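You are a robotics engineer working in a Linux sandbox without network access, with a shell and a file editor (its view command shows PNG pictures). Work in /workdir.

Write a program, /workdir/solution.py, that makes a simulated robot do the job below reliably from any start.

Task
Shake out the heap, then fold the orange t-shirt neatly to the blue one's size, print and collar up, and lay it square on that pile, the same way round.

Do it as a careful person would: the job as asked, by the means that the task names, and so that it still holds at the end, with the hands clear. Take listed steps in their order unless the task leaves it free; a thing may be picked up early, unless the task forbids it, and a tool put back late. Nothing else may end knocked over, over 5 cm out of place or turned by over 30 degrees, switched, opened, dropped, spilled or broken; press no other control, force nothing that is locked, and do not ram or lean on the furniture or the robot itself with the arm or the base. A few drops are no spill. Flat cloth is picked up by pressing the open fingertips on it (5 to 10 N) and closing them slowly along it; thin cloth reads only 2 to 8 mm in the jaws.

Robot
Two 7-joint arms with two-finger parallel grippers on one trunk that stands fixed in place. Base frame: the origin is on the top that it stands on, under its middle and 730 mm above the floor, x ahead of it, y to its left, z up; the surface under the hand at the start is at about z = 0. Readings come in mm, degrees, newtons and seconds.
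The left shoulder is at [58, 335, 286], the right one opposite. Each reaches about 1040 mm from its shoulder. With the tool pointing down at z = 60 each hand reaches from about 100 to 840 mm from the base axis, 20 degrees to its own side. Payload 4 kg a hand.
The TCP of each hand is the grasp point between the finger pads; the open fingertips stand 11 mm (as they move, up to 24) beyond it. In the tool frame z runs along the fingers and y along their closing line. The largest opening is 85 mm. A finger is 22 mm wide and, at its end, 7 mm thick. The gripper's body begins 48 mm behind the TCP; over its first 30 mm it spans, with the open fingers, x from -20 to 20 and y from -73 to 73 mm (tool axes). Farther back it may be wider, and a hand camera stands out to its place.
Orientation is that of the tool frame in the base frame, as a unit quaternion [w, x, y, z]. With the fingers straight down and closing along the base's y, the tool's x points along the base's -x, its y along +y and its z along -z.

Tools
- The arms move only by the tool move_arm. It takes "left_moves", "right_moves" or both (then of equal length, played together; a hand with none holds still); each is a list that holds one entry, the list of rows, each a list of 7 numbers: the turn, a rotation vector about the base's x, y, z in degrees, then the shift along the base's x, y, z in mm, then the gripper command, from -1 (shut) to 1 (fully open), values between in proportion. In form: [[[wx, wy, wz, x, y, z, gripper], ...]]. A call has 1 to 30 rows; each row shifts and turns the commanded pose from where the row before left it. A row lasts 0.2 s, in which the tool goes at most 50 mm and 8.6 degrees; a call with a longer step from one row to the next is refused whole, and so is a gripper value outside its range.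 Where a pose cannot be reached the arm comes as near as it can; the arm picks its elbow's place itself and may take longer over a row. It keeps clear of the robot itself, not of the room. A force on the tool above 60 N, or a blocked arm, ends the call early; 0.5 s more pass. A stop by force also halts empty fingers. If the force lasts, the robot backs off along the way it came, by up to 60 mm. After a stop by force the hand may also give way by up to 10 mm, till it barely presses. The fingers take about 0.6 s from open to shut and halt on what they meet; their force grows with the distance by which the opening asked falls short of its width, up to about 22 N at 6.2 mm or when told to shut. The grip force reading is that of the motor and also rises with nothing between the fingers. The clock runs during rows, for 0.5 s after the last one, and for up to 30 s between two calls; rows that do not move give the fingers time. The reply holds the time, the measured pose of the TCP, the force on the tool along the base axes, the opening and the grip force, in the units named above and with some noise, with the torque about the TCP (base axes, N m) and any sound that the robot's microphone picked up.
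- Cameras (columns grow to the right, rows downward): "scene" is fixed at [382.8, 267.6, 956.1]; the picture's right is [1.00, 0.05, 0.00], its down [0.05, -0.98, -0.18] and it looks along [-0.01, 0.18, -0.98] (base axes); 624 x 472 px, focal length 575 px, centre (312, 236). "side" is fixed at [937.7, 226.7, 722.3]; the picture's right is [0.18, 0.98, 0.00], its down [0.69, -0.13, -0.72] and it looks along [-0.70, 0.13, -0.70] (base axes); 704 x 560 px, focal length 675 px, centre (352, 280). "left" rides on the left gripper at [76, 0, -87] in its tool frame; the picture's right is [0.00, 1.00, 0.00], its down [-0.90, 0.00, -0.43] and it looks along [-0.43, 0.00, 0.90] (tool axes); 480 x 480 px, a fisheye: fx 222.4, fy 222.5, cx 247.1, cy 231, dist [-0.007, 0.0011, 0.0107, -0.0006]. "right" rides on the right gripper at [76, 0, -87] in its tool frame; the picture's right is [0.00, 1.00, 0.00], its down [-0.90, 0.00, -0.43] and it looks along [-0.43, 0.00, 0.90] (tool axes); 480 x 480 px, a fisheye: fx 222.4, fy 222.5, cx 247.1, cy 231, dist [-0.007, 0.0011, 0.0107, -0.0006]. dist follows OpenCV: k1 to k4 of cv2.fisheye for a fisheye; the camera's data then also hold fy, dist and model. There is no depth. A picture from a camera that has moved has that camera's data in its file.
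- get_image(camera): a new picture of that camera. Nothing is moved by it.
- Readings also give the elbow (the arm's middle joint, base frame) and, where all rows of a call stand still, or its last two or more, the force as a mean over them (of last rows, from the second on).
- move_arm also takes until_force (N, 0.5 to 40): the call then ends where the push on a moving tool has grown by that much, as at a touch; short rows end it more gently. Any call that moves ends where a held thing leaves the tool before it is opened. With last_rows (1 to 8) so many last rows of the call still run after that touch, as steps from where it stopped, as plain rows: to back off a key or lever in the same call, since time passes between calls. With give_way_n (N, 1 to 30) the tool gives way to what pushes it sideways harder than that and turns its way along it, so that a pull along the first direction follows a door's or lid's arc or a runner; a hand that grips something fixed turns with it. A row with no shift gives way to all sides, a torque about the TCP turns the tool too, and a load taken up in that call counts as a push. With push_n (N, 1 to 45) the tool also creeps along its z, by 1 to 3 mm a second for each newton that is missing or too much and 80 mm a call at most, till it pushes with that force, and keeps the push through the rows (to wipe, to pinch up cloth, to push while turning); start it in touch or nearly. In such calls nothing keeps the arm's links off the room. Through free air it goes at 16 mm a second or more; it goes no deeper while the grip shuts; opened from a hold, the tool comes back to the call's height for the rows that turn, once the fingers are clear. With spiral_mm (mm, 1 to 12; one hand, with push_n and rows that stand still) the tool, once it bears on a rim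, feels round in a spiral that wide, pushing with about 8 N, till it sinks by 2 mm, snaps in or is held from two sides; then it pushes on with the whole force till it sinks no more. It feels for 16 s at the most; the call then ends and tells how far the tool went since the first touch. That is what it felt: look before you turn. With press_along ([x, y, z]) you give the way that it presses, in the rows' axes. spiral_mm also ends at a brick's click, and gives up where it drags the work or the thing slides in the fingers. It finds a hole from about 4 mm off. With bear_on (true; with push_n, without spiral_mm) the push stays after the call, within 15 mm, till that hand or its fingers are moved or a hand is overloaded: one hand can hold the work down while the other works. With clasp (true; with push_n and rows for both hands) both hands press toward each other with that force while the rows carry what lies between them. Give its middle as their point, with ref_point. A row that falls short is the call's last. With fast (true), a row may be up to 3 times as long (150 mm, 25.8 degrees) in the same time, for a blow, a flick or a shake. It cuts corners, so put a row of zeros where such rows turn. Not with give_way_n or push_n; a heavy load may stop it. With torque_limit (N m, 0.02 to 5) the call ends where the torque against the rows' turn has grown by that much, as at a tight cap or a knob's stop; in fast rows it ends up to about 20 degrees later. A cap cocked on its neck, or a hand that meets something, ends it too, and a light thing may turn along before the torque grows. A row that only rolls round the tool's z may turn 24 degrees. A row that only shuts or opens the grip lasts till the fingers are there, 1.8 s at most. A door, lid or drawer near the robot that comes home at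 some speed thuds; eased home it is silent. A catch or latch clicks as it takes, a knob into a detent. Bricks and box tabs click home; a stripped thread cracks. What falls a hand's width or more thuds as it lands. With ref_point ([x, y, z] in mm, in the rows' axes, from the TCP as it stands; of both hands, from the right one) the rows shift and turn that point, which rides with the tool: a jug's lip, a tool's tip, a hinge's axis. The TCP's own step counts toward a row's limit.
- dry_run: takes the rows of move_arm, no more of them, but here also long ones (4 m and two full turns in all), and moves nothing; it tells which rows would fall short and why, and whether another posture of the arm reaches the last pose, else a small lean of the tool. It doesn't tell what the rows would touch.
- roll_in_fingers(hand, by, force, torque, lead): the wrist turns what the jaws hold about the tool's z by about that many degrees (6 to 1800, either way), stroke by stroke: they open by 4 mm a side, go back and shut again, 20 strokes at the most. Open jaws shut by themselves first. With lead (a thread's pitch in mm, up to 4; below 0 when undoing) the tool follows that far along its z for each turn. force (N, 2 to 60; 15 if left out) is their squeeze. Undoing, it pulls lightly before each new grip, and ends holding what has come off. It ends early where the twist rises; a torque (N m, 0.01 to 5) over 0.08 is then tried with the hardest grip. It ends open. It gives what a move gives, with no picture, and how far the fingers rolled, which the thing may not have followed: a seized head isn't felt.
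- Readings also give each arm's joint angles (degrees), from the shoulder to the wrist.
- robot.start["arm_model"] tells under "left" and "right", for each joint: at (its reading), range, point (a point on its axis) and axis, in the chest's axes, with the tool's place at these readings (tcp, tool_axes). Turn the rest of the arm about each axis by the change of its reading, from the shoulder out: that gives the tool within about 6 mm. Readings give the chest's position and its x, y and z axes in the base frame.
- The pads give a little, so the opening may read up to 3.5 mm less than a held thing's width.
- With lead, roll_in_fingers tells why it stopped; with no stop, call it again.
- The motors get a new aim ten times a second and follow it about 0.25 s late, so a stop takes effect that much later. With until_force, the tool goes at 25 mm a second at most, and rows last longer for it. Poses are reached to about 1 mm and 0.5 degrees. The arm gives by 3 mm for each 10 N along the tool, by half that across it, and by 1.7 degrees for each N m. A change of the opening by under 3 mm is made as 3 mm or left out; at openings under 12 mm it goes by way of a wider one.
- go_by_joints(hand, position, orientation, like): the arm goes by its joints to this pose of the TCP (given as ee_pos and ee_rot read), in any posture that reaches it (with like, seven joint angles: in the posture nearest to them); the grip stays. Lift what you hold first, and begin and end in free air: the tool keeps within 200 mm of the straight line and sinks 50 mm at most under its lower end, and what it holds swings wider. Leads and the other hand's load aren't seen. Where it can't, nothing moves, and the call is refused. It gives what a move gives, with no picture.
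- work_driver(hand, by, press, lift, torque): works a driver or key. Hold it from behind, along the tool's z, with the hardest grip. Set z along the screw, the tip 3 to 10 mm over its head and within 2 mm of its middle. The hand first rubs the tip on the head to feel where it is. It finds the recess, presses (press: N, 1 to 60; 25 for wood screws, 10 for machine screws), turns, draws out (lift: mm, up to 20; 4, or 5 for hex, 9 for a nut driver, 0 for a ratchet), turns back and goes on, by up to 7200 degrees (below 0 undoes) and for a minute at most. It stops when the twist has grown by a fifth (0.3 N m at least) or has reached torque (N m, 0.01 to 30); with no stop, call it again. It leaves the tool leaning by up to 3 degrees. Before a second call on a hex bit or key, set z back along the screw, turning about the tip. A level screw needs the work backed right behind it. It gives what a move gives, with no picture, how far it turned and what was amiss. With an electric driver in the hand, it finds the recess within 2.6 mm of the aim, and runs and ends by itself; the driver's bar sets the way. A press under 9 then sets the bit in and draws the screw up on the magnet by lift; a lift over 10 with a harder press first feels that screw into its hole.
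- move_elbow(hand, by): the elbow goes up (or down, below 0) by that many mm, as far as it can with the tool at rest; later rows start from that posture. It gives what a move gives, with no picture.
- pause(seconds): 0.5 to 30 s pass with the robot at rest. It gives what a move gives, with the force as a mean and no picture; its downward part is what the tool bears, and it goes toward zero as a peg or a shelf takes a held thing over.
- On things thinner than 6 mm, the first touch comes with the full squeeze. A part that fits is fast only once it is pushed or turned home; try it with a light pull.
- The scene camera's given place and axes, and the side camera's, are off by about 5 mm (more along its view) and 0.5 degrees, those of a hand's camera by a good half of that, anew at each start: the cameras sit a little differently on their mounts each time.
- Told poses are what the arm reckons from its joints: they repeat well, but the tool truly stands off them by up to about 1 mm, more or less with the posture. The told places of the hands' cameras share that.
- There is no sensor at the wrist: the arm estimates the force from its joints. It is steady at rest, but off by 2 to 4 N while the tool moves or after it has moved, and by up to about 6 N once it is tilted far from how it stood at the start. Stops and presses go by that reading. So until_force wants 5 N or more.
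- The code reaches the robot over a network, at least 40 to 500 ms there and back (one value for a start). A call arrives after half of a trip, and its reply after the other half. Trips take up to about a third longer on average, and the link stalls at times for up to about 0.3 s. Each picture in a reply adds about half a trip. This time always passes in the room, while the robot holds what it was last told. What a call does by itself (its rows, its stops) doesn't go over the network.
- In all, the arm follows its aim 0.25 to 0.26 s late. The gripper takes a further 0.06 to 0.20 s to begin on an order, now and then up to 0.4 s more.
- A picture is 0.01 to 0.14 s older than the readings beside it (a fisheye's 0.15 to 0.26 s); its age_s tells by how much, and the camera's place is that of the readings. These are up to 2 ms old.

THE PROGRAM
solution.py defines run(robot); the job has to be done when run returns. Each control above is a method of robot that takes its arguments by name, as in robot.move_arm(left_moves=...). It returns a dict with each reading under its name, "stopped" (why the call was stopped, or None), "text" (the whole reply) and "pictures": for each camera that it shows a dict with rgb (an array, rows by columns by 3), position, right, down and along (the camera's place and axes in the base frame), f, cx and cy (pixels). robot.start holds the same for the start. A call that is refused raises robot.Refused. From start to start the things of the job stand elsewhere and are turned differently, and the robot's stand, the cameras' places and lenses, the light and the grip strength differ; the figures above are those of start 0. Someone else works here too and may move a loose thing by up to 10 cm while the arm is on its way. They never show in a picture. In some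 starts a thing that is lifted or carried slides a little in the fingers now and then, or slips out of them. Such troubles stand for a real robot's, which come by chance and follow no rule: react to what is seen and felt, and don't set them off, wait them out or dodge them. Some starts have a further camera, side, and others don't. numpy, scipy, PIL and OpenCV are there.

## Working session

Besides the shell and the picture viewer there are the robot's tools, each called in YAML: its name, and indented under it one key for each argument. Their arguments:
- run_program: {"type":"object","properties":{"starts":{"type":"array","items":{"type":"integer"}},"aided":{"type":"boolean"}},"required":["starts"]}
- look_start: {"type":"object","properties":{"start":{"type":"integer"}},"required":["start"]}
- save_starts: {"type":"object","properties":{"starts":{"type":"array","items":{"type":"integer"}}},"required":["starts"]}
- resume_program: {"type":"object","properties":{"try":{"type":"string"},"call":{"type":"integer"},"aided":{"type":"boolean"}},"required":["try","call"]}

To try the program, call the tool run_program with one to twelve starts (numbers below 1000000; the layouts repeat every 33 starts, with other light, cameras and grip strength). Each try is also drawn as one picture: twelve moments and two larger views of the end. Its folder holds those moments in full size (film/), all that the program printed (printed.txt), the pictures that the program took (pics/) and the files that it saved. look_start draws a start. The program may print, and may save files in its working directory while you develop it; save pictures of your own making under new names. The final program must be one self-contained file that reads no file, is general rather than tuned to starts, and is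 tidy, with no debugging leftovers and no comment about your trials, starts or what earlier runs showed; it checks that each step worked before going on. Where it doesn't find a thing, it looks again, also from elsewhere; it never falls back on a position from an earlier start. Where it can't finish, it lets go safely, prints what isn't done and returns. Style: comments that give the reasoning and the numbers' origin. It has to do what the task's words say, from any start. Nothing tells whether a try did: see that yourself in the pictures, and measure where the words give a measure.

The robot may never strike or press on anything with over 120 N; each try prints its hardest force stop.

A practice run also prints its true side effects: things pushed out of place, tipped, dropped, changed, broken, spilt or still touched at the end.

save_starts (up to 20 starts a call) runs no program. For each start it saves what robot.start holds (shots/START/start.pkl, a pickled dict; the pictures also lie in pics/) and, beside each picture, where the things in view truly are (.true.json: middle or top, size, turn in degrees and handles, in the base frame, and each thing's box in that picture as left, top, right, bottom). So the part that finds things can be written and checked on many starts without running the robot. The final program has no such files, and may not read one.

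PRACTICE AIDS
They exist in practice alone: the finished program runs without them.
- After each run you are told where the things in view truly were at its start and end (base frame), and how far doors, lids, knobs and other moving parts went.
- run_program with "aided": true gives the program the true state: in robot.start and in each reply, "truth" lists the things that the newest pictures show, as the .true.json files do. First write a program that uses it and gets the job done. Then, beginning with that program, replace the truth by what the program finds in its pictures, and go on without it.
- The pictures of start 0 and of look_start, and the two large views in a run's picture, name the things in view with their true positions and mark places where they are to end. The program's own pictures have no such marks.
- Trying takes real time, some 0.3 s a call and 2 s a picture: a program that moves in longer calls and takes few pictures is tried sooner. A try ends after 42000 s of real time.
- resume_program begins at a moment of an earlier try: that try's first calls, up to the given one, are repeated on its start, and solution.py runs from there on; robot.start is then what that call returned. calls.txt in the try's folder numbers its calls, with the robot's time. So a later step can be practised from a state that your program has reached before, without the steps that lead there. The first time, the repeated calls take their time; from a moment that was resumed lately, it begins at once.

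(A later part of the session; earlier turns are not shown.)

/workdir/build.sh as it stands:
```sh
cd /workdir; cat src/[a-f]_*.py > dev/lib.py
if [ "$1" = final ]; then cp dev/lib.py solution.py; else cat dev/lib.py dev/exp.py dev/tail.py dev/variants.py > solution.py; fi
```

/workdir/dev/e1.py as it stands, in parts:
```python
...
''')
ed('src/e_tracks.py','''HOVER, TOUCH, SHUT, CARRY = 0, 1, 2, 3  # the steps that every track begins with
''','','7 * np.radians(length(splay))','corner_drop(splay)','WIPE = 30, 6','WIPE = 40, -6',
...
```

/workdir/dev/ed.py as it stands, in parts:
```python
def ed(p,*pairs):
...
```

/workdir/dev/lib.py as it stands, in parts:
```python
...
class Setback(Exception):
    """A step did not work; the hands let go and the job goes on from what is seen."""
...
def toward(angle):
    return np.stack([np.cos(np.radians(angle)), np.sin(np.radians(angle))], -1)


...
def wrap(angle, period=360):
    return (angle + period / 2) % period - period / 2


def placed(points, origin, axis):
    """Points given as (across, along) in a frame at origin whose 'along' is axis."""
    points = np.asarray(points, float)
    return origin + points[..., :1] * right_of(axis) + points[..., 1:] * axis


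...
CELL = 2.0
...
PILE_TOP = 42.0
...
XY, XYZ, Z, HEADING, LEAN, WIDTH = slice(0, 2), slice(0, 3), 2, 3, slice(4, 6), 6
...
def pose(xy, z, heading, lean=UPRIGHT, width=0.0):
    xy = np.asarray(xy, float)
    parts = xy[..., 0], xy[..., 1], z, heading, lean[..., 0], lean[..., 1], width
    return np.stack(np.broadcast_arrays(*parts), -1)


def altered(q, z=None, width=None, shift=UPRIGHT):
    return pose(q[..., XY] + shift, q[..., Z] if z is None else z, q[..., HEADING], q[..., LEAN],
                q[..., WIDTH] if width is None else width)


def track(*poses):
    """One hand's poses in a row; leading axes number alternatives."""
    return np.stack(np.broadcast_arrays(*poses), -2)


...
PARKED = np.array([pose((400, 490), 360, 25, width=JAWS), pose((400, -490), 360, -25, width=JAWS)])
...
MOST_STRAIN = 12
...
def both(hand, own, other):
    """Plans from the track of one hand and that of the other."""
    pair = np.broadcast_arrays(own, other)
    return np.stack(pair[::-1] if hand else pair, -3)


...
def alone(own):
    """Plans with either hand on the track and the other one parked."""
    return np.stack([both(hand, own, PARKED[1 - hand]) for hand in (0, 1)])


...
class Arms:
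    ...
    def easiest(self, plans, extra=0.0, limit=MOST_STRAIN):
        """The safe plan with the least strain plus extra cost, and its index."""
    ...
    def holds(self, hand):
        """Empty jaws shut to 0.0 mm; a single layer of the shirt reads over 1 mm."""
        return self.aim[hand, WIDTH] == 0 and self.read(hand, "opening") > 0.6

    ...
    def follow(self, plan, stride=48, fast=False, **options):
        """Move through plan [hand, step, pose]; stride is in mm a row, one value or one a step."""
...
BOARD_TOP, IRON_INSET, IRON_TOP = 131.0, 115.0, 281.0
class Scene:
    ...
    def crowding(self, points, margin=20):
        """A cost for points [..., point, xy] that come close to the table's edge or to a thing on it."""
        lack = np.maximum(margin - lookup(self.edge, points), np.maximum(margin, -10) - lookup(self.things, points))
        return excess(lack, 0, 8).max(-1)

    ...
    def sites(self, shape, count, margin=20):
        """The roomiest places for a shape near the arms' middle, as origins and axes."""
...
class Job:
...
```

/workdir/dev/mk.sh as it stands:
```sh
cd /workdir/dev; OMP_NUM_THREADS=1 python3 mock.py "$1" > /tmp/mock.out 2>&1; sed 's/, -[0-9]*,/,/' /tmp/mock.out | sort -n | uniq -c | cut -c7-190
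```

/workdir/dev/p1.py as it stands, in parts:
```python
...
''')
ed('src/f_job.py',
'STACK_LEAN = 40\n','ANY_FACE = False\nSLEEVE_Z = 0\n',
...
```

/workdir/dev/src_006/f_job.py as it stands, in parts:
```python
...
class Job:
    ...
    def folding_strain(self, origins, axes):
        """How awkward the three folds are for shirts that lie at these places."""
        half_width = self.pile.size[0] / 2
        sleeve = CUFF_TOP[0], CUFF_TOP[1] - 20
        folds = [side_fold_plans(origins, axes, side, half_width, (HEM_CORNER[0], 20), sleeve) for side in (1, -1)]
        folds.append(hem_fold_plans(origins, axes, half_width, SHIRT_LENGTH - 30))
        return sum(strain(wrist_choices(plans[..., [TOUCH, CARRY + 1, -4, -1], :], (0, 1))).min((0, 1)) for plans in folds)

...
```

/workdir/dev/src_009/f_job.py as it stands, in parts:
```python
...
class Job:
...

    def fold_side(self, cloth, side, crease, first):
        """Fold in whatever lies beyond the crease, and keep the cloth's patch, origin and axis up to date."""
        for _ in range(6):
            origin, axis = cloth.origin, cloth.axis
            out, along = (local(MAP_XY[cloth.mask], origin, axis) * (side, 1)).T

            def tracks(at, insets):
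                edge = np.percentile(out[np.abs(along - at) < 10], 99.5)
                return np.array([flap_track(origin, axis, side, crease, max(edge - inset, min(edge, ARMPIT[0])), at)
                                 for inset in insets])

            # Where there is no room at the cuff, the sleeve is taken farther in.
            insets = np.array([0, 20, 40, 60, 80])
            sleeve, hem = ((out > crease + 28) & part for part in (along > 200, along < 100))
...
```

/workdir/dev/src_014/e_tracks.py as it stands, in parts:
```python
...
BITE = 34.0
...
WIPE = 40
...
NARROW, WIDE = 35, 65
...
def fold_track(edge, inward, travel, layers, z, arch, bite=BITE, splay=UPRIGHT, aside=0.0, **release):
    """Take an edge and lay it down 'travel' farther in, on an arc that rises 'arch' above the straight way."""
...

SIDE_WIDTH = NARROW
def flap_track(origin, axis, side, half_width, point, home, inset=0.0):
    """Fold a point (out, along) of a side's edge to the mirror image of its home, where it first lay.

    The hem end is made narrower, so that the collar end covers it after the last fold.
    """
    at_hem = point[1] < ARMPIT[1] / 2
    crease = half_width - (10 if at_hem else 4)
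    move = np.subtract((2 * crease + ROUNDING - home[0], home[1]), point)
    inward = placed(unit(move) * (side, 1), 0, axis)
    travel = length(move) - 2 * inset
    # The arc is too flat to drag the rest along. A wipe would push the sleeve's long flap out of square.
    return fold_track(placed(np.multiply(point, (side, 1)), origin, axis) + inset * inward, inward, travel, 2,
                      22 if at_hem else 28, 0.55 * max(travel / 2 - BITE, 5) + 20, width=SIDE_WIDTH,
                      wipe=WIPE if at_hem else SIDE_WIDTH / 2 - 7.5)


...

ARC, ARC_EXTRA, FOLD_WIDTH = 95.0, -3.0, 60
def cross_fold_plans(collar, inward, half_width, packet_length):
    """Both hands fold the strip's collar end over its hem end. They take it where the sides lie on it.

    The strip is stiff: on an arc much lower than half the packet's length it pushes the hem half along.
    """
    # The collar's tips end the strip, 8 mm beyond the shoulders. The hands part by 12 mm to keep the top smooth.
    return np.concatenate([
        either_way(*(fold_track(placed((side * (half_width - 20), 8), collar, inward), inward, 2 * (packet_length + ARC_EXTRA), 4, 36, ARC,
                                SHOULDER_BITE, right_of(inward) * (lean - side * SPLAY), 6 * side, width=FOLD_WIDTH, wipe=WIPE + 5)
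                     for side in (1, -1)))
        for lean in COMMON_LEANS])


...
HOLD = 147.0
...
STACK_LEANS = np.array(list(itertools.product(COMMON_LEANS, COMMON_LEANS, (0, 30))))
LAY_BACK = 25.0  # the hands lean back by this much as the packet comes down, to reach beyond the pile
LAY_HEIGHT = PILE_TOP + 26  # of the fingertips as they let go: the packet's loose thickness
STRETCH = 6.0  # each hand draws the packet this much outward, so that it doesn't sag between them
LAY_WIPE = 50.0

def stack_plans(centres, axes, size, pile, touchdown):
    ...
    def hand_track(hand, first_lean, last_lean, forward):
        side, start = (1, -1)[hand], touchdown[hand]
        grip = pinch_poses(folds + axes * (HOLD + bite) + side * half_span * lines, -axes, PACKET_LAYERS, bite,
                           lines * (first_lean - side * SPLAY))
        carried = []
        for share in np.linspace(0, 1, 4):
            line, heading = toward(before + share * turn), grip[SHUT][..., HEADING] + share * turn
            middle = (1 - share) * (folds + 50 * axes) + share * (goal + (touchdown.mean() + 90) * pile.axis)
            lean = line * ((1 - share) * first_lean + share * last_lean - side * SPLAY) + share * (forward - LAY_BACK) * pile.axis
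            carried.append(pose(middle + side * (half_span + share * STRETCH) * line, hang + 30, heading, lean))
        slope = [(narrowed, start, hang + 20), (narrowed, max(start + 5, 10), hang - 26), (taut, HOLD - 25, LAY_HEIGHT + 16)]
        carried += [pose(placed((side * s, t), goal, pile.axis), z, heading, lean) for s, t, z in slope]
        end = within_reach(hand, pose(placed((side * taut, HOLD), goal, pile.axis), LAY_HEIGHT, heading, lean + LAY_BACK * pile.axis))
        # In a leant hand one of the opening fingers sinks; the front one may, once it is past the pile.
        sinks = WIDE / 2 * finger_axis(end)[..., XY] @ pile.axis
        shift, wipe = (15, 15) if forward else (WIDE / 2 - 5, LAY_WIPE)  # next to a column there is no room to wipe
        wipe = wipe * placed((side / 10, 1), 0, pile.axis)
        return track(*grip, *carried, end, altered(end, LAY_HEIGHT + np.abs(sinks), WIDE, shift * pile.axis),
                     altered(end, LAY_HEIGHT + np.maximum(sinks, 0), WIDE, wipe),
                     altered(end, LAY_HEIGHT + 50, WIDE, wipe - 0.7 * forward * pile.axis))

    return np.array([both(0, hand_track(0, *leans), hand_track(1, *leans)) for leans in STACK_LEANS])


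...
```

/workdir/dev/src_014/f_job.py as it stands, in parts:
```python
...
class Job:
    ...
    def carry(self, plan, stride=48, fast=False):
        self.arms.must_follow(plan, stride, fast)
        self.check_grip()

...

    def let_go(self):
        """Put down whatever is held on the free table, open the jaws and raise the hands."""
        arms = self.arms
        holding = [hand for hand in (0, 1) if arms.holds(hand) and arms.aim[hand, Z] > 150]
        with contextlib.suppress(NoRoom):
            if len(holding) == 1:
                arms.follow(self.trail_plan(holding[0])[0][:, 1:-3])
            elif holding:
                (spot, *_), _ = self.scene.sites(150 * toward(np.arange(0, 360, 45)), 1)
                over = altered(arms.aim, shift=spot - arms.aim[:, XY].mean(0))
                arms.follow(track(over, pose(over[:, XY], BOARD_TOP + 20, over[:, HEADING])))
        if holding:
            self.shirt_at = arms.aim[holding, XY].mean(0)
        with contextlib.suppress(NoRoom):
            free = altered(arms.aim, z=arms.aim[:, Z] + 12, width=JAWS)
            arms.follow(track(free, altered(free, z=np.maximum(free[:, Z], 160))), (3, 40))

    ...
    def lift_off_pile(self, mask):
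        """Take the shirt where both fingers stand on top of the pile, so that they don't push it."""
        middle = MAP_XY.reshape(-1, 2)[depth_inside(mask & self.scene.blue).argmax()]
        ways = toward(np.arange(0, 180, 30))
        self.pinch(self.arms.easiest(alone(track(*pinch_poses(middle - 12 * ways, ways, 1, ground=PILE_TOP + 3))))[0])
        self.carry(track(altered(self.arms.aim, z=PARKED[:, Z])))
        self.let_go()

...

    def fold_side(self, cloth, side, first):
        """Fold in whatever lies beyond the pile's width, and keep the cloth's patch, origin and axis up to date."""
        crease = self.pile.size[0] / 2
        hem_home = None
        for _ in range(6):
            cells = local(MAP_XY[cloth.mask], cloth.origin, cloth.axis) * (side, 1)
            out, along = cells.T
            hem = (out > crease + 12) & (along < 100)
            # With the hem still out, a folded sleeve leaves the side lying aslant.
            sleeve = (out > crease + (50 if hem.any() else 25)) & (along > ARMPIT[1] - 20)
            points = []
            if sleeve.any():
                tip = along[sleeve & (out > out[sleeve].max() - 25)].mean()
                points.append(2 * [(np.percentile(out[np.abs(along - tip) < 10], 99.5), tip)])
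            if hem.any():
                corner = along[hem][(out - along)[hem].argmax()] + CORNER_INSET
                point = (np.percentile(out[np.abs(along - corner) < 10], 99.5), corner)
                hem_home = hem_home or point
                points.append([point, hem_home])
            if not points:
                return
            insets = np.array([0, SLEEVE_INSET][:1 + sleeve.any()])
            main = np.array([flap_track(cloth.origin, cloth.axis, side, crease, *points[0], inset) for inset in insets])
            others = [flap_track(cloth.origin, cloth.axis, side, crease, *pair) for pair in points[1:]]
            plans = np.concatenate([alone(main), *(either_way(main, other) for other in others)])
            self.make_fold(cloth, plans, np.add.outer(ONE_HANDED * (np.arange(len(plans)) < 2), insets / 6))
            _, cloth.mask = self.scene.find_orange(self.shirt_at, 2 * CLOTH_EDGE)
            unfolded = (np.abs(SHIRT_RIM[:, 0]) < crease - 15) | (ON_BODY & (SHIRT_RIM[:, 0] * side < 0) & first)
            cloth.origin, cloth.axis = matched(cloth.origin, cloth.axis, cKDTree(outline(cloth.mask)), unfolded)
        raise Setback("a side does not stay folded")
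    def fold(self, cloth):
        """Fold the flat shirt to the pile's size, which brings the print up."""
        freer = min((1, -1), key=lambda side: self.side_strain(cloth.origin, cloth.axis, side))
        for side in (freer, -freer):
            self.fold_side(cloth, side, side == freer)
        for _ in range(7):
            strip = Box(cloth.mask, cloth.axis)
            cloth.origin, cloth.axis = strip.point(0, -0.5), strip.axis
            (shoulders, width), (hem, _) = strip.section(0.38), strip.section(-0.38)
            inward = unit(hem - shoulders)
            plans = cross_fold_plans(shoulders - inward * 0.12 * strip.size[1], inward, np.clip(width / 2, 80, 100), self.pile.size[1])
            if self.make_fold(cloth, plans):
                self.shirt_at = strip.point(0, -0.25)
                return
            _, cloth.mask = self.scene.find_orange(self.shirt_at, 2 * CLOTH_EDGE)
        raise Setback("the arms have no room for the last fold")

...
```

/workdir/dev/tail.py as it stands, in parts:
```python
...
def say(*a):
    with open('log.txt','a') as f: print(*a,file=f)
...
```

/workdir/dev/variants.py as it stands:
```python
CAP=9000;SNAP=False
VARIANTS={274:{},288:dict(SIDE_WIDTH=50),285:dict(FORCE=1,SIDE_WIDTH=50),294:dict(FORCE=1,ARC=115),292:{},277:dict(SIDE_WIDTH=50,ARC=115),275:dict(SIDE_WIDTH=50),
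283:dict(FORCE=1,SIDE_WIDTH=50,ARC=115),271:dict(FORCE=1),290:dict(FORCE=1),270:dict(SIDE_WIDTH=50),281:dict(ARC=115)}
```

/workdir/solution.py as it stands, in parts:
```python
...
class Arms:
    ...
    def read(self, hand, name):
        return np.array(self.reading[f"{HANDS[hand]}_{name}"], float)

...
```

View /workdir/dev/m.png

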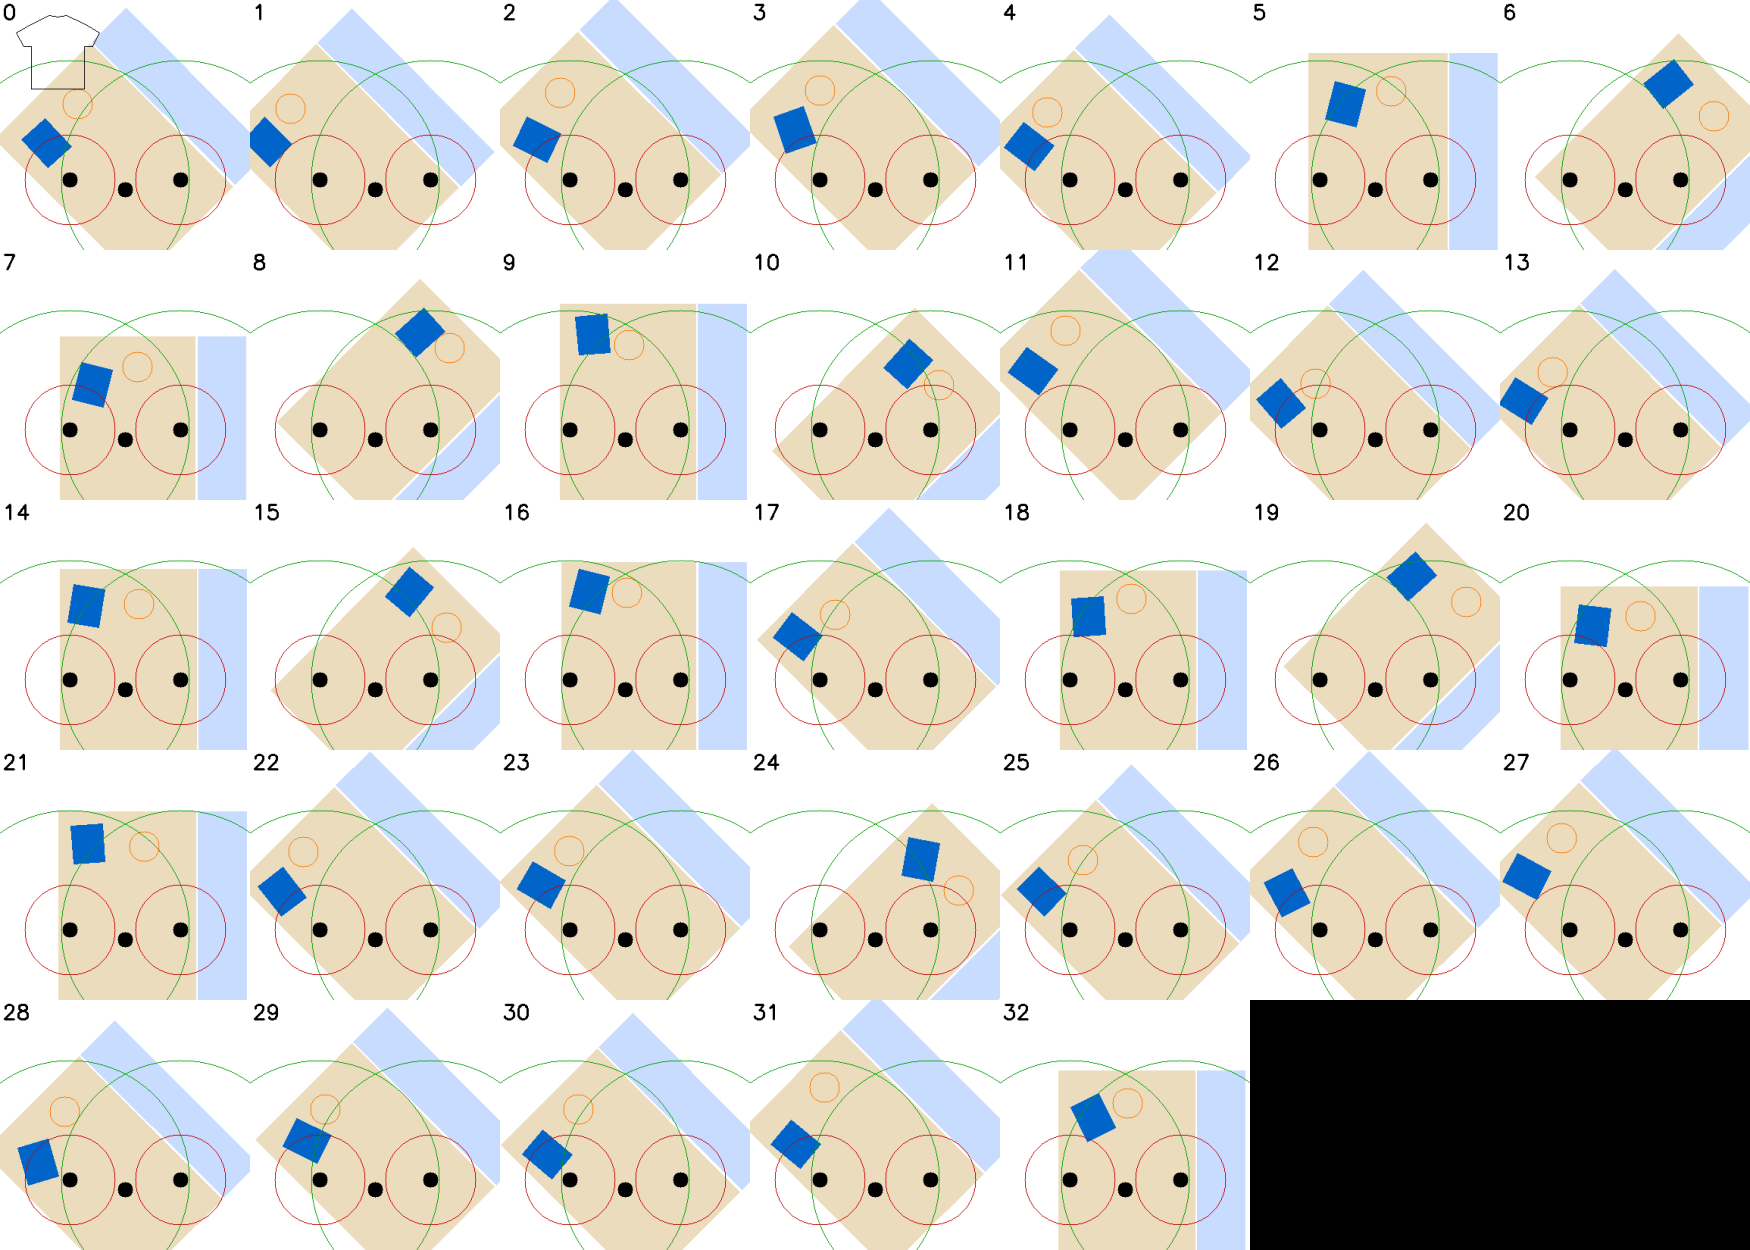

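```bash
cd /workdir/dev; cat > /tmp/e.py <<'EOF'
from ed import ed
ed('src/e_tracks.py',
"SIDE_WIDTH = NARROW\n","",
"crease = half_width - (10 if at_hem else 4)","crease = half_width - 8 * at_hem",
"""0.55 * max(travel / 2 - BITE, 5) + 20, width=SIDE_WIDTH,
                      wipe=WIPE if at_hem else SIDE_WIDTH / 2 - 7.5)""","""0.55 * max(travel / 2 - BITE, 5) + 20, wipe=WIPE if at_hem else 10)""",
"ARC, ARC_EXTRA, FOLD_WIDTH = 95.0, -3.0, 60","ARC, ARC_EXTRA, FOLD_WIDTH = 95.0, -11.0, 60\nONE_FOLD = ONE_STACK = False\nNAPE_BITE = 70",
"""    # The collar's tips end the strip""","""    if ONE_FOLD:
        return alone(fold_track(placed((0, 8), collar, inward), inward, 2 * (packet_length + ARC_EXTRA), 4, 36, ARC - 10, NAPE_BITE, width=70, wipe=WIPE + 5))
    # The collar's tips end the strip""",
"LAY_HEIGHT = PILE_TOP + 26  # of the fingertips as they let go: the packet's loose thickness","LAY_HEIGHT, LAY_SHORT = PILE_TOP + 55, 7.0",
"LAY_WIPE = 50.0","LAY_WIPE = 30.0",
"""        side, start = (1, -1)[hand], touchdown[hand]
""","""        side, start = (1, -1)[hand] * (not ONE_STACK), touchdown[hand]
""",
"(taut, HOLD - 25, LAY_HEIGHT + 16)]","(taut, HOLD - LAY_SHORT - 25, LAY_HEIGHT + 12)]",
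"placed((side * taut, HOLD), goal","placed((side * taut, HOLD - LAY_SHORT), goal",
"""    return np.array([both(0, hand_track(0, *leans)""","""    if ONE_STACK:
        turn = wrap(turn)
        return np.array([both(int(a != 0), hand_track(int(a != 0), 0, b, c), PARKED[int(a == 0)]) for a, b, c in STACK_LEANS])
    return np.array([both(0, hand_track(0, *leans)""",
)
ed('src/f_job.py',
("    def let_go(self):","        with contextlib.suppress(NoRoom):\n            free ="),
'''    def put_down(self, hands):
        """Lower the cloth that hangs from these hands onto the roomiest part of the table."""
        heap, aim = 150 * toward(np.arange(0, 360, 45)), self.arms.aim
        spots = np.unique(self.scene.sites(heap, 8)[0].round(), axis=0)
        over = altered(aim, shift=(spots - aim[hands, XY].mean(0))[:, None])
        plans = np.where(np.isin((0, 1), hands)[:, None, None],
                         track(aim, over, pose(over[..., XY], BOARD_TOP + 20, over[..., HEADING])), PARKED[:, None])
        plan, (spot,) = self.arms.easiest(plans, self.scene.crowding(spots[:, None] + heap), 3 * MOST_STRAIN)
        self.arms.follow(plan)
        self.shirt_at = spots[spot]

    def let_go(self):
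        """Put down whatever is held, open the jaws and raise the hands."""
        arms = self.arms
        holding = [hand for hand in (0, 1) if arms.holds(hand) and arms.aim[hand, Z] > 150]
        with contextlib.suppress(NoRoom):
            if holding:
                self.put_down(holding)
''',
"self.carry(track(altered(self.arms.aim, z=PARKED[:, Z])))","self.carry(track(altered(self.arms.aim, z=PARKED[:, Z] + 80)))",
('''    def fold_side(self, cloth, side, first):''',"        hem_home = None"),
'''    def fold_side(self, cloth, side, crease, first):
        """Fold in whatever lies beyond a crease, and keep the cloth's patch, origin and axis up to date.

        Returns how far from the axis the folded side lies at the chest.
        """
''',
"""            if not points:
                return
""","""            if not points:
                return ((out > 0) & (np.abs(along - 290) < 90)).sum() * CELL ** 2 / 180
""",
"""        for side in (freer, -freer):
            self.fold_side(cloth, side, side == freer)
""","""        half_width = self.pile.size[0] / 2
        # The last fold spreads each side by 4 mm. The second side makes up for some of the first one's error.
        lacking = half_width - 4 - self.fold_side(cloth, freer, half_width, True)
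        self.fold_side(cloth, -freer, half_width + np.clip(0.6 * lacking, -6, 6), False)
""")
EOF
python /tmp/e.py 2>&1 | tail -3 || true; PYTHONPATH=. python /tmp/e.py 2>&1 | tail -3; grep -n "ONE_STACK\|LAY_SHORT" ../src/e_tracks.py | head
```

```text
  File "/tmp/e.py", line 1, in <module>
    from ed import ed
ModuleNotFoundError: No module named 'ed'
127:ONE_FOLD = ONE_STACK = False
154:LAY_HEIGHT, LAY_SHORT = PILE_TOP + 55, 7.0
175:        side, start = (1, -1)[hand] * (not ONE_STACK), touchdown[hand]
184:        slope = [(narrowed, start, hang + 20), (narrowed, max(start + 5, 10), hang - 26), (taut, HOLD - LAY_SHORT - 25, LAY_HEIGHT + 12)]
186:        end = within_reach(hand, pose(placed((side * taut, HOLD - LAY_SHORT), goal, pile.axis), LAY_HEIGHT, heading, lean + LAY_BACK * pile.axis))
195:    if ONE_STACK:
```

```bash
cd /workdir; diff -r dev/src_014 src | head -170
```

```text
diff -r dev/src_014/d_scene.py src/d_scene.py
28a29,32
>         self.add_to_maps(views)
>         return views
> 
>     def add_to_maps(self, views):
33c37
<             bare = bare | wood
---
>             bare = bare | opened(wood, 16)  # the blurred edges of the print have the wood's colour too
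47d50
<         return views
diff -r dev/src_014/e_tracks.py src/e_tracks.py
101d100
< SIDE_WIDTH = NARROW
108c107
<     crease = half_width - (10 if at_hem else 4)
---
>     crease = half_width - 8 * at_hem
114,115c113
<                       22 if at_hem else 28, 0.55 * max(travel / 2 - BITE, 5) + 20, width=SIDE_WIDTH,
<                       wipe=WIPE if at_hem else SIDE_WIDTH / 2 - 7.5)
---
>                       22 if at_hem else 28, 0.55 * max(travel / 2 - BITE, 5) + 20, wipe=WIPE if at_hem else 10)
128c126,128
< ARC, ARC_EXTRA, FOLD_WIDTH = 95.0, -3.0, 60
---
> ARC, ARC_EXTRA, FOLD_WIDTH = 95.0, -11.0, 60
> ONE_FOLD = ONE_STACK = False
> NAPE_BITE = 70
133a134,135
>     if ONE_FOLD:
>         return alone(fold_track(placed((0, 8), collar, inward), inward, 2 * (packet_length + ARC_EXTRA), 4, 36, ARC - 10, NAPE_BITE, width=70, wipe=WIPE + 5))
152c154
< LAY_HEIGHT = PILE_TOP + 26  # of the fingertips as they let go: the packet's loose thickness
---
> LAY_HEIGHT, LAY_SHORT = PILE_TOP + 55, 7.0
154c156
< LAY_WIPE = 50.0
---
> LAY_WIPE = 30.0
173c175
<         side, start = (1, -1)[hand], touchdown[hand]
---
>         side, start = (1, -1)[hand] * (not ONE_STACK), touchdown[hand]
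182c184
<         slope = [(narrowed, start, hang + 20), (narrowed, max(start + 5, 10), hang - 26), (taut, HOLD - 25, LAY_HEIGHT + 16)]
---
>         slope = [(narrowed, start, hang + 20), (narrowed, max(start + 5, 10), hang - 26), (taut, HOLD - LAY_SHORT - 25, LAY_HEIGHT + 12)]
184c186
<         end = within_reach(hand, pose(placed((side * taut, HOLD), goal, pile.axis), LAY_HEIGHT, heading, lean + LAY_BACK * pile.axis))
---
>         end = within_reach(hand, pose(placed((side * taut, HOLD - LAY_SHORT), goal, pile.axis), LAY_HEIGHT, heading, lean + LAY_BACK * pile.axis))
192a195,197
>     if ONE_STACK:
>         turn = wrap(turn)
>         return np.array([both(int(a != 0), hand_track(int(a != 0), 0, b, c), PARKED[int(a == 0)]) for a, b, c in STACK_LEANS])
diff -r dev/src_014/f_job.py src/f_job.py
94a95,105
>     def put_down(self, hands):
>         """Lower the cloth that hangs from these hands onto the roomiest part of the table."""
>         heap, aim = 150 * toward(np.arange(0, 360, 45)), self.arms.aim
>         spots = np.unique(self.scene.sites(heap, 8)[0].round(), axis=0)
>         over = altered(aim, shift=(spots - aim[hands, XY].mean(0))[:, None])
>         plans = np.where(np.isin((0, 1), hands)[:, None, None],
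>                          track(aim, over, pose(over[..., XY], BOARD_TOP + 20, over[..., HEADING])), PARKED[:, None])
>         plan, (spot,) = self.arms.easiest(plans, self.scene.crowding(spots[:, None] + heap), 3 * MOST_STRAIN)
>         self.arms.follow(plan)
>         self.shirt_at = spots[spot]
> 
96c107
<         """Put down whatever is held on the free table, open the jaws and raise the hands."""
---
>         """Put down whatever is held, open the jaws and raise the hands."""
100,107c111,112
<             if len(holding) == 1:
<                 arms.follow(self.trail_plan(holding[0])[0][:, 1:-3])
<             elif holding:
<                 (spot, *_), _ = self.scene.sites(150 * toward(np.arange(0, 360, 45)), 1)
<                 over = altered(arms.aim, shift=spot - arms.aim[:, XY].mean(0))
<                 arms.follow(track(over, pose(over[:, XY], BOARD_TOP + 20, over[:, HEADING])))
<         if holding:
<             self.shirt_at = arms.aim[holding, XY].mean(0)
---
>             if holding:
>                 self.put_down(holding)
136c141
<         self.carry(track(altered(self.arms.aim, z=PARKED[:, Z])))
---
>         self.carry(track(altered(self.arms.aim, z=PARKED[:, Z] + 80)))
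367,369c372,376
<     def fold_side(self, cloth, side, first):
<         """Fold in whatever lies beyond the pile's width, and keep the cloth's patch, origin and axis up to date."""
<         crease = self.pile.size[0] / 2
---
>     def fold_side(self, cloth, side, crease, first):
>         """Fold in whatever lies beyond a crease, and keep the cloth's patch, origin and axis up to date.
> 
>         Returns how far from the axis the folded side lies at the chest.
>         """
387c394
<                 return
---
>                 return ((out > 0) & (np.abs(along - 290) < 90)).sum() * CELL ** 2 / 180
401,402c408,411
<         for side in (freer, -freer):
<             self.fold_side(cloth, side, side == freer)
---
>         half_width = self.pile.size[0] / 2
>         # The last fold spreads each side by 4 mm. The second side makes up for some of the first one's error.
>         lacking = half_width - 4 - self.fold_side(cloth, freer, half_width, True)
>         self.fold_side(cloth, -freer, half_width + np.clip(0.6 * lacking, -6, 6), False)
```

```bash
cd /workdir; cat > dev/exp.py <<'EOF'


# ======================= experiments (development only) =======================
FORCE=0;NEXT=[]
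_cs=Job.check_stack
def check_stack(self):
    global FORCE
    try: _cs(self)
    finally:
        if NEXT: v=NEXT.pop(0);globals().update(v);say('NEXT',v)
    say('CHECK passed')
    if FORCE:
        FORCE-=1;raise Setback('forced')
Job.check_stack=check_stack
EOF
echo 'VARIANTS={3:{},13:dict(ONE_FOLD=True,ONE_STACK=True),16:dict(ONE_STACK=True),28:dict(ONE_FOLD=True,ONE_STACK=True)};CAP=400;SNAP=False' > dev/variants.py; sh build.sh; sh dev/mk.sh "[3,13,16,28]"; tail -5 /tmp/mock/000_start28/log.txt | cut -c1-200; grep -h "^plan [sf]\|why" /tmp/mock/000_start28/log.txt | tail -20
```

```text
1 3 (45, 515, 864) t170 cpu35 lay_b:2/9 fold[1]:8/8 stack-:NO75 slide:0/14 stack[0,2]:4/-0 OK
1 13 (45, 365, 759) t179 cpu29 lay_b:9/34 fold_:2/11 stack-:NO27 slide:0/42 stack[0,2]:1/-3 OK
1 16 (0, 415, 756) t158 cpu23 stack[0,7]:1/1 OK
1 28 (45, 365, 753) t173 cpu29 lay_b:5/40 make_:1/2 stack[0,0]:0/-3 OK
    #q [0,0,0,0,0,0,0] [0,0,0,0,0,0,-6]
box 79 [167,518] -164 [187,224] out 1 full 0.99
RESULT misfit 10 off [-1,-4] turn 0 [187,224] out 1 full 0.99 print 188
CHECK passed
END t 172.3 None None
plan spread [0] 0/0
plan spread [0,10] 1/4
   why Robst 5@9.0 arms 4@3.3
plan fold_side [0,0] 0/5
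   why Robst 112@0.7
plan fold_side [3,0] 0/0
plan fold [1] 1/1
plan stack [0,0] 0/-3
```

```bash
cd /workdir; cat > dev/variants.py <<'EOF'
CAP=5400;SNAP=True
H40,H55,H70=(dict(LAY_HEIGHT=PILE_TOP+h,LAY_SHORT=s) for h,s in((40,3),(55,7),(70,13)))
BOTH=dict(ONE_FOLD=True,ONE_STACK=True)
VARIANTS={300:dict(H40,FORCE=1,NEXT=[H70]),318:dict(H55,FORCE=1,NEXT=[H40]),303:dict(H70,FORCE=1,NEXT=[H55]),317:dict(H40,FORCE=1,NEXT=[H55]),306:dict(H55,FORCE=1,NEXT=[H70]),322:dict(H70,FORCE=1,NEXT=[H40]),
310:dict(BOTH,FORCE=1),325:dict(BOTH),301:dict(BOTH),
313:dict(ONE_STACK=True,FORCE=1,NEXT=[dict(ONE_FOLD=True,ONE_STACK=False)]),315:dict(ONE_FOLD=True,FORCE=1,NEXT=[dict(ONE_FOLD=False,ONE_STACK=True)]),319:dict(H40,ONE_STACK=True,FORCE=1,NEXT=[dict(ONE_FOLD=True,NAPE_BITE=55)])}
EOF
sh build.sh; python -c "import ast;ast.parse(open('solution.py').read())"; cp -r src dev/src_015
```

```text
(no output)
```

run_program:
  starts: [300,318,303,317,306,322,310,325,301,313,315,319]
  aided: true

```text
start 300: the program ran to its end; ended at 483 s after 177 calls; force stops 0; side effects: wt tee is still touched; picture: runs/015_start300/film.png
truly, at the start (base frame, mm): orange t-shirt middle [590.0, 329.0, 32.0], its own corners (two of the hem, then the upper outer ends) [[629.0, 378.0, 1.0], [591.0, 338.0, 2.0], [492.0, 374.0, 1.0], [678.0, 320.0, 1.0]], the middle of its top edge [519.0, 272.0, 4.0], 20% lying open; folded blue t-shirt middle [356.0, 478.0, 31.0], turned 109.0 degrees; folded green t-shirt middle [359.0, 484.0, 10.0], turned 106.0 degrees
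truly, at the end (base frame, mm): orange t-shirt middle [302.0, 192.0, 315.0], its own corners (two of the hem, then the upper outer ends) [[270.0, 176.0, 227.0], [344.0, 202.0, 88.0], [279.0, 194.0, 132.0], [310.0, 179.0, 532.0]], the middle of its top edge [218.0, 150.0, 371.0], 14% lying open; folded blue t-shirt middle [356.0, 479.0, 31.0], turned 108.0 degrees; folded green t-shirt middle [359.0, 484.0, 10.0], turned 106.0 degrees
Starting over: forced.

start 318: the program ran to its end; ended at 496 s after 184 calls; force stops 0; side effects: wt tee is still touched; picture: runs/015_start318/film.png
truly, at the start (base frame, mm): orange t-shirt middle [552.0, -114.0, 32.0], its own corners (two of the hem, then the upper outer ends) [[614.0, -117.0, 1.0], [560.0, -109.0, 2.0], [532.0, -8.0, 1.0], [595.0, -191.0, 1.0]], the middle of its top edge [464.0, -88.0, 4.0], 20% lying open; folded blue t-shirt middle [569.0, 221.0, 31.0], turned 94.0 degrees; folded green t-shirt middle [568.0, 228.0, 10.0], turned 91.0 degrees; iron heat dial middle [665.0, -600.0, 209.0], turned to 0.0 degrees (shut 0.0, open 270.0); iron middle [680.0, -600.0, 206.0], turned -180.0 degrees
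truly, at the end (base frame, mm): orange t-shirt middle [484.0, -120.0, 10.0], its own corners (two of the hem, then the upper outer ends) [[368.0, 112.0, 2.0], [269.0, -195.0, 8.0], [581.0, -321.0, 5.0], [683.0, -23.0, 1.0]], the middle of its top edge [558.0, -152.0, 2.0], 65% lying open; folded blue t-shirt middle [569.0, 221.0, 31.0], turned 94.0 degrees; folded green t-shirt middle [568.0, 228.0, 10.0], turned 91.0 degrees; linen napkin middle [218.0, -602.0, 131.0], its own corners [[385.0, -441.0, 132.0], [81.0, -437.0, 134.0], [64.0, -744.0, 131.0], [369.0, -748.0, 131.0]], 100% lying open
truly, parts that move: iron heat dial turns from 0 (shut) to 270 (open) degrees: 0 at the start, 0 to 0 on the way, 0 at the end
Starting over: forced.

start 303: the program ran to its end; ended at 489 s after 180 calls; force stops 0; side effects: wt tee is still touched; picture: runs/015_start303/film.png
truly, at the start (base frame, mm): orange t-shirt middle [435.0, -525.0, 32.0], its own corners (two of the hem, then the upper outer ends) [[474.0, -574.0, 1.0], [444.0, -528.0, 2.0], [501.0, -440.0, 1.0], [406.0, -609.0, 1.0]], the middle of its top edge [396.0, -443.0, 4.0], 19% lying open; folded blue t-shirt middle [628.0, -257.0, 31.0], turned 38.0 degrees; folded green t-shirt middle [640.0, -248.0, 10.0], turned 36.0 degrees
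truly, at the end (base frame, mm): orange t-shirt middle [272.0, -11.0, 5.0], its own corners (two of the hem, then the upper outer ends) [[82.0, -208.0, 16.0], [336.0, -71.0, 16.0], [255.0, 232.0, 6.0], [410.0, -153.0, 4.0]], the middle of its top edge [408.0, 84.0, 2.0], 63% lying open; folded blue t-shirt middle [628.0, -257.0, 31.0], turned 38.0 degrees; folded green t-shirt middle [640.0, -248.0, 10.0], turned 36.0 degrees
Starting over: forced.

start 317: the program ran to its end; ended at 438 s after 177 calls; force stops 0; side effects: wt tee is still touched; picture: runs/015_start317/film.png
truly, at the start (base frame, mm): orange t-shirt middle [435.0, -89.0, 32.0], its own corners (two of the hem, then the upper outer ends) [[496.0, -78.0, 1.0], [442.0, -82.0, 2.0], [391.0, 10.0, 1.0], [495.0, -154.0, 1.0]], the middle of its top edge [343.0, -85.0, 4.0], 20% lying open; folded blue t-shirt middle [379.0, 193.0, 31.0], turned 83.0 degrees; folded green t-shirt middle [382.0, 207.0, 10.0], turned 80.0 degrees; iron heat dial middle [515.0, -600.0, 209.0], turned to 0.0 degrees (shut 0.0, open 270.0); iron middle [530.0, -600.0, 206.0], turned -180.0 degrees
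truly, at the end (base frame, mm): orange t-shirt middle [554.0, -121.0, 8.0], its own corners (two of the hem, then the upper outer ends) [[592.0, 140.0, 22.0], [432.0, -83.0, 13.0], [539.0, -184.0, 29.0], [424.0, -128.0, 12.0]], the middle of its top edge [595.0, -308.0, 2.0], 44% lying open; folded green t-shirt middle [382.0, 207.0, 10.0], turned 80.0 degrees; folded blue t-shirt middle [379.0, 193.0, 31.0], turned 83.0 degrees
truly, parts that move: iron heat dial turns from 0 (shut) to 270 (open) degrees: 0 at the start, 0 to 0 on the way, 0 at the end
Starting over: the shirt is not folded neatly.

start 306: the program ran to its end; ended at 462 s after 186 calls; force stops 0; side effects: wt tee is still touched; picture: runs/015_start306/film.png
truly, at the start (base frame, mm): orange t-shirt middle [564.0, -24.0, 32.0], its own corners (two of the hem, then the upper outer ends) [[626.0, -21.0, 1.0], [572.0, -19.0, 2.0], [534.0, 79.0, 1.0], [615.0, -97.0, 1.0]], the middle of its top edge [474.0, -8.0, 4.0], 19% lying open; folded blue t-shirt middle [624.0, 192.0, 31.0], turned 95.0 degrees; folded green t-shirt middle [622.0, 198.0, 10.0], turned 92.0 degrees
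truly, at the end (base frame, mm): orange t-shirt middle [379.0, 159.0, 270.0], its own corners (two of the hem, then the upper outer ends) [[382.0, 157.0, 543.0], [411.0, 132.0, 304.0], [421.0, 208.0, 75.0], [382.0, 120.0, 200.0]], the middle of its top edge [359.0, 166.0, 104.0], 11% lying open
truly, parts that move: iron heat dial turns from 0 (shut) to 270 (open) degrees: 0 at the start, 0 to 0 on the way, 0 at the end
Starting over: forced.

start 322: the program ran to its end; ended at 476 s after 188 calls; force stops 0; side effects: wt tee is still touched; picture: runs/015_start322/film.png
truly, at the start (base frame, mm): orange t-shirt middle [474.0, 251.0, 32.0], its own corners (two of the hem, then the upper outer ends) [[508.0, 302.0, 1.0], [474.0, 260.0, 2.0], [372.0, 287.0, 1.0], [562.0, 249.0, 1.0]], the middle of its top edge [407.0, 188.0, 4.0], 20% lying open; folded blue t-shirt middle [287.0, 497.0, 31.0], turned 135.0 degrees; folded green t-shirt middle [281.0, 505.0, 10.0], turned 132.0 degrees
truly, at the end (base frame, mm): orange t-shirt middle [420.0, 150.0, 4.0], its own corners (two of the hem, then the upper outer ends) [[183.0, 219.0, 27.0], [363.0, 411.0, 14.0], [662.0, 229.0, 8.0], [386.0, -73.0, 18.0]], the middle of its top edge [563.0, 10.0, 3.0], 92% lying open; folded blue t-shirt middle [287.0, 497.0, 31.0], turned 135.0 degrees; folded green t-shirt middle [281.0, 505.0, 10.0], turned 132.0 degrees; linen napkin middle [579.0, -342.0, 131.0], its own corners [[584.0, -111.0, 132.0], [366.0, -322.0, 134.0], [571.0, -552.0, 131.0], [790.0, -340.0, 131.0]], 100% lying open
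truly, parts that move: iron heat dial turns from 0 (shut) to 270 (open) degrees: 0 at the start, 0 to 0 on the way, 0 at the end
Starting over: forced.

start 310: the program ran to its end; ended at 482 s after 172 calls; force stops 0; side effects: none; picture: runs/015_start310/film.png
truly, at the start (base frame, mm): orange t-shirt middle [401.0, 431.0, 32.0], its own corners (two of the hem, then the upper outer ends) [[418.0, 491.0, 1.0], [398.0, 440.0, 2.0], [293.0, 436.0, 1.0], [486.0, 455.0, 1.0]], the middle of its top edge [356.0, 351.0, 4.0], 20% lying open; linen napkin middle [544.0, -236.0, 131.0], its own corners [[548.0, -5.0, 132.0], [331.0, -216.0, 134.0], [535.0, -446.0, 131.0], [754.0, -234.0, 131.0]], 100% lying open; folded blue t-shirt middle [229.0, 604.0, 31.0], turned 148.0 degrees; folded green t-shirt middle [226.0, 604.0, 10.0], turned 145.0 degrees
truly, at the end (base frame, mm): orange t-shirt middle [285.0, 240.0, 9.0], its own corners (two of the hem, then the upper outer ends) [[155.0, 448.0, 8.0], [330.0, 462.0, 20.0], [339.0, 151.0, 29.0], [232.0, 141.0, 30.0]], the middle of its top edge [266.0, 44.0, 2.0], 56% lying open
Starting over: the shirt is not folded neatly.

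start 325: the program ran to its end; ended at 567 s after 199 calls; force stops 0; side effects: none; picture: runs/015_start325/film.png
truly, at the start (base frame, mm): orange t-shirt middle [463.0, 362.0, 32.0], its own corners (two of the hem, then the upper outer ends) [[497.0, 414.0, 1.0], [464.0, 371.0, 2.0], [361.0, 397.0, 1.0], [552.0, 361.0, 1.0]], the middle of its top edge [398.0, 298.0, 4.0], 20% lying open; folded blue t-shirt middle [164.0, 519.0, 31.0], turned 106.0 degrees; linen napkin middle [544.0, -236.0, 131.0], its own corners [[548.0, -5.0, 132.0], [331.0, -216.0, 134.0], [535.0, -446.0, 131.0], [754.0, -234.0, 131.0]], 100% lying open; folded green t-shirt middle [168.0, 525.0, 10.0], turned 104.0 degrees
truly, at the end (base frame, mm): orange t-shirt middle [296.0, 158.0, 5.0], its own corners (two of the hem, then the upper outer ends) [[574.0, 143.0, 3.0], [396.0, 405.0, 4.0], [97.0, 221.0, 3.0], [311.0, -19.0, 1.0]], the middle of its top edge [128.0, 53.0, 2.0], 92% lying open; linen napkin middle [544.0, -236.0, 131.0], its own corners [[548.0, -5.0, 132.0], [331.0, -216.0, 134.0], [535.0, -446.0, 131.0], [754.0, -234.0, 131.0]], 100% lying open
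Starting over: a side does not stay folded.

start 301: the program ran to its end; ended at 417 s after 171 calls; force stops 0; side effects: wt tee is still touched; picture: runs/015_start301/film.png
truly, at the start (base frame, mm): orange t-shirt middle [459.0, 465.0, 32.0], its own corners (two of the hem, then the upper outer ends) [[513.0, 496.0, 1.0], [463.0, 473.0, 2.0], [385.0, 543.0, 1.0], [537.0, 424.0, 1.0]], the middle of its top edge [371.0, 438.0, 4.0], 20% lying open; folded blue t-shirt middle [258.0, 571.0, 31.0], turned 142.0 degrees; folded green t-shirt middle [254.0, 573.0, 10.0], turned 140.0 degrees; linen napkin middle [579.0, -201.0, 131.0], its own corners [[584.0, 31.0, 132.0], [366.0, -181.0, 134.0], [571.0, -410.0, 131.0], [790.0, -198.0, 131.0]], 100% lying open
truly, at the end (base frame, mm): orange t-shirt middle [216.0, 261.0, 7.0], its own corners (two of the hem, then the upper outer ends) [[116.0, 496.0, 21.0], [313.0, 301.0, 8.0], [161.0, 13.0, 45.0], [380.0, 405.0, 9.0]], the middle of its top edge [334.0, 151.0, 2.0], 61% lying open; folded blue t-shirt middle [258.0, 571.0, 31.0], turned 142.0 degrees; folded green t-shirt middle [254.0, 573.0, 10.0], turned 140.0 degrees
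truly, parts that move: iron heat dial turns from 0 (shut) to 270 (open) degrees: 0 at the start, 0 to 0 on the way, 0 at the end
Starting over: the shirt is not folded neatly.

start 313: the program ran to its end; ended at 444 s after 176 calls; force stops 0; side effects: wt tee is still touched; picture: runs/015_start313/film.png
truly, at the start (base frame, mm): orange t-shirt middle [575.0, -11.0, 32.0], its own corners (two of the hem, then the upper outer ends) [[637.0, -18.0, 1.0], [584.0, -7.0, 2.0], [560.0, 95.0, 1.0], [615.0, -91.0, 1.0]], the middle of its top edge [489.0, 18.0, 4.0], 19% lying open; folded blue t-shirt middle [582.0, 212.0, 31.0], turned 76.0 degrees; folded green t-shirt middle [586.0, 221.0, 10.0], turned 73.0 degrees; iron heat dial middle [665.0, -600.0, 209.0], turned to 0.0 degrees (shut 0.0, open 270.0); iron middle [680.0, -600.0, 206.0], turned -180.0 degrees
truly, at the end (base frame, mm): orange t-shirt middle [488.0, -95.0, 7.0], its own corners (two of the hem, then the upper outer ends) [[239.0, -208.0, 2.0], [314.0, 87.0, 11.0], [632.0, 10.0, 18.0], [544.0, -317.0, 20.0]], the middle of its top edge [597.0, -72.0, 10.0], 76% lying open; folded blue t-shirt middle [582.0, 212.0, 31.0], turned 76.0 degrees; folded green t-shirt middle [586.0, 221.0, 10.0], turned 73.0 degrees; iron middle [680.0, -600.0, 206.0], turned -180.0 degrees
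truly, parts that move: iron heat dial turns from 0 (shut) to 270 (open) degrees: 0 at the start, 0 to 0 on the way, 0 at the end
Starting over: the folded shirt does not lie square on the pile.

start 315: the program ran to its end; ended at 443 s after 170 calls; force stops 0; side effects: wt tee is still touched; picture: runs/015_start315/film.png
truly, at the start (base frame, mm): orange t-shirt middle [539.0, -38.0, 32.0], its own corners (two of the hem, then the upper outer ends) [[594.0, -10.0, 1.0], [544.0, -30.0, 2.0], [469.0, 44.0, 1.0], [615.0, -84.0, 1.0]], the middle of its top edge [450.0, -59.0, 4.0], 19% lying open; folded blue t-shirt middle [434.0, 218.0, 31.0], turned 94.0 degrees; folded green t-shirt middle [432.0, 224.0, 10.0], turned 92.0 degrees; iron heat dial middle [615.0, -600.0, 209.0], turned to 0.0 degrees (shut 0.0, open 270.0)
truly, at the end (base frame, mm): orange t-shirt middle [328.0, -101.0, 11.0], its own corners (two of the hem, then the upper outer ends) [[512.0, 80.0, 2.0], [538.0, -206.0, 10.0], [278.0, -277.0, 36.0], [231.0, 116.0, 27.0]], the middle of its top edge [293.0, -134.0, 8.0], 66% lying open; folded blue t-shirt middle [435.0, 218.0, 31.0], turned 94.0 degrees; folded green t-shirt middle [432.0, 224.0, 10.0], turned 92.0 degrees; linen napkin middle [168.0, -602.0, 131.0], its own corners [[335.0, -441.0, 132.0], [31.0, -437.0, 134.0], [13.0, -744.0, 131.0], [318.0, -749.0, 131.0]], 100% lying open
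truly, parts that move: iron heat dial turns from 0 (shut) to 270 (open) degrees: 0 at the start, 0 to 0 on the way, 0 at the end
Starting over: forced.

start 319: the program ran to its end; ended at 529 s after 169 calls; force stops 0; side effects: wt tee is still touched; picture: runs/015_start319/film.png
truly, at the start (base frame, mm): orange t-shirt middle [524.0, 428.0, 32.0], its own corners (two of the hem, then the upper outer ends) [[558.0, 480.0, 1.0], [524.0, 438.0, 2.0], [422.0, 463.0, 1.0], [613.0, 427.0, 1.0]], the middle of its top edge [459.0, 364.0, 4.0], 19% lying open; folded blue t-shirt middle [285.0, 554.0, 31.0], turned 128.0 degrees; folded green t-shirt middle [276.0, 566.0, 10.0], turned 125.0 degrees
truly, at the end (base frame, mm): orange t-shirt middle [233.0, -33.0, 17.0], its own corners (two of the hem, then the upper outer ends) [[245.0, -19.0, 4.0], [287.0, 159.0, 2.0], [329.0, 90.0, 1.0], [181.0, -267.0, 20.0]], the middle of its top edge [264.0, -91.0, 11.0], 38% lying open; folded blue t-shirt middle [285.0, 554.0, 31.0], turned 128.0 degrees; folded green t-shirt middle [276.0, 566.0, 10.0], turned 125.0 degrees
Starting over: the fingers hold no cloth.
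```

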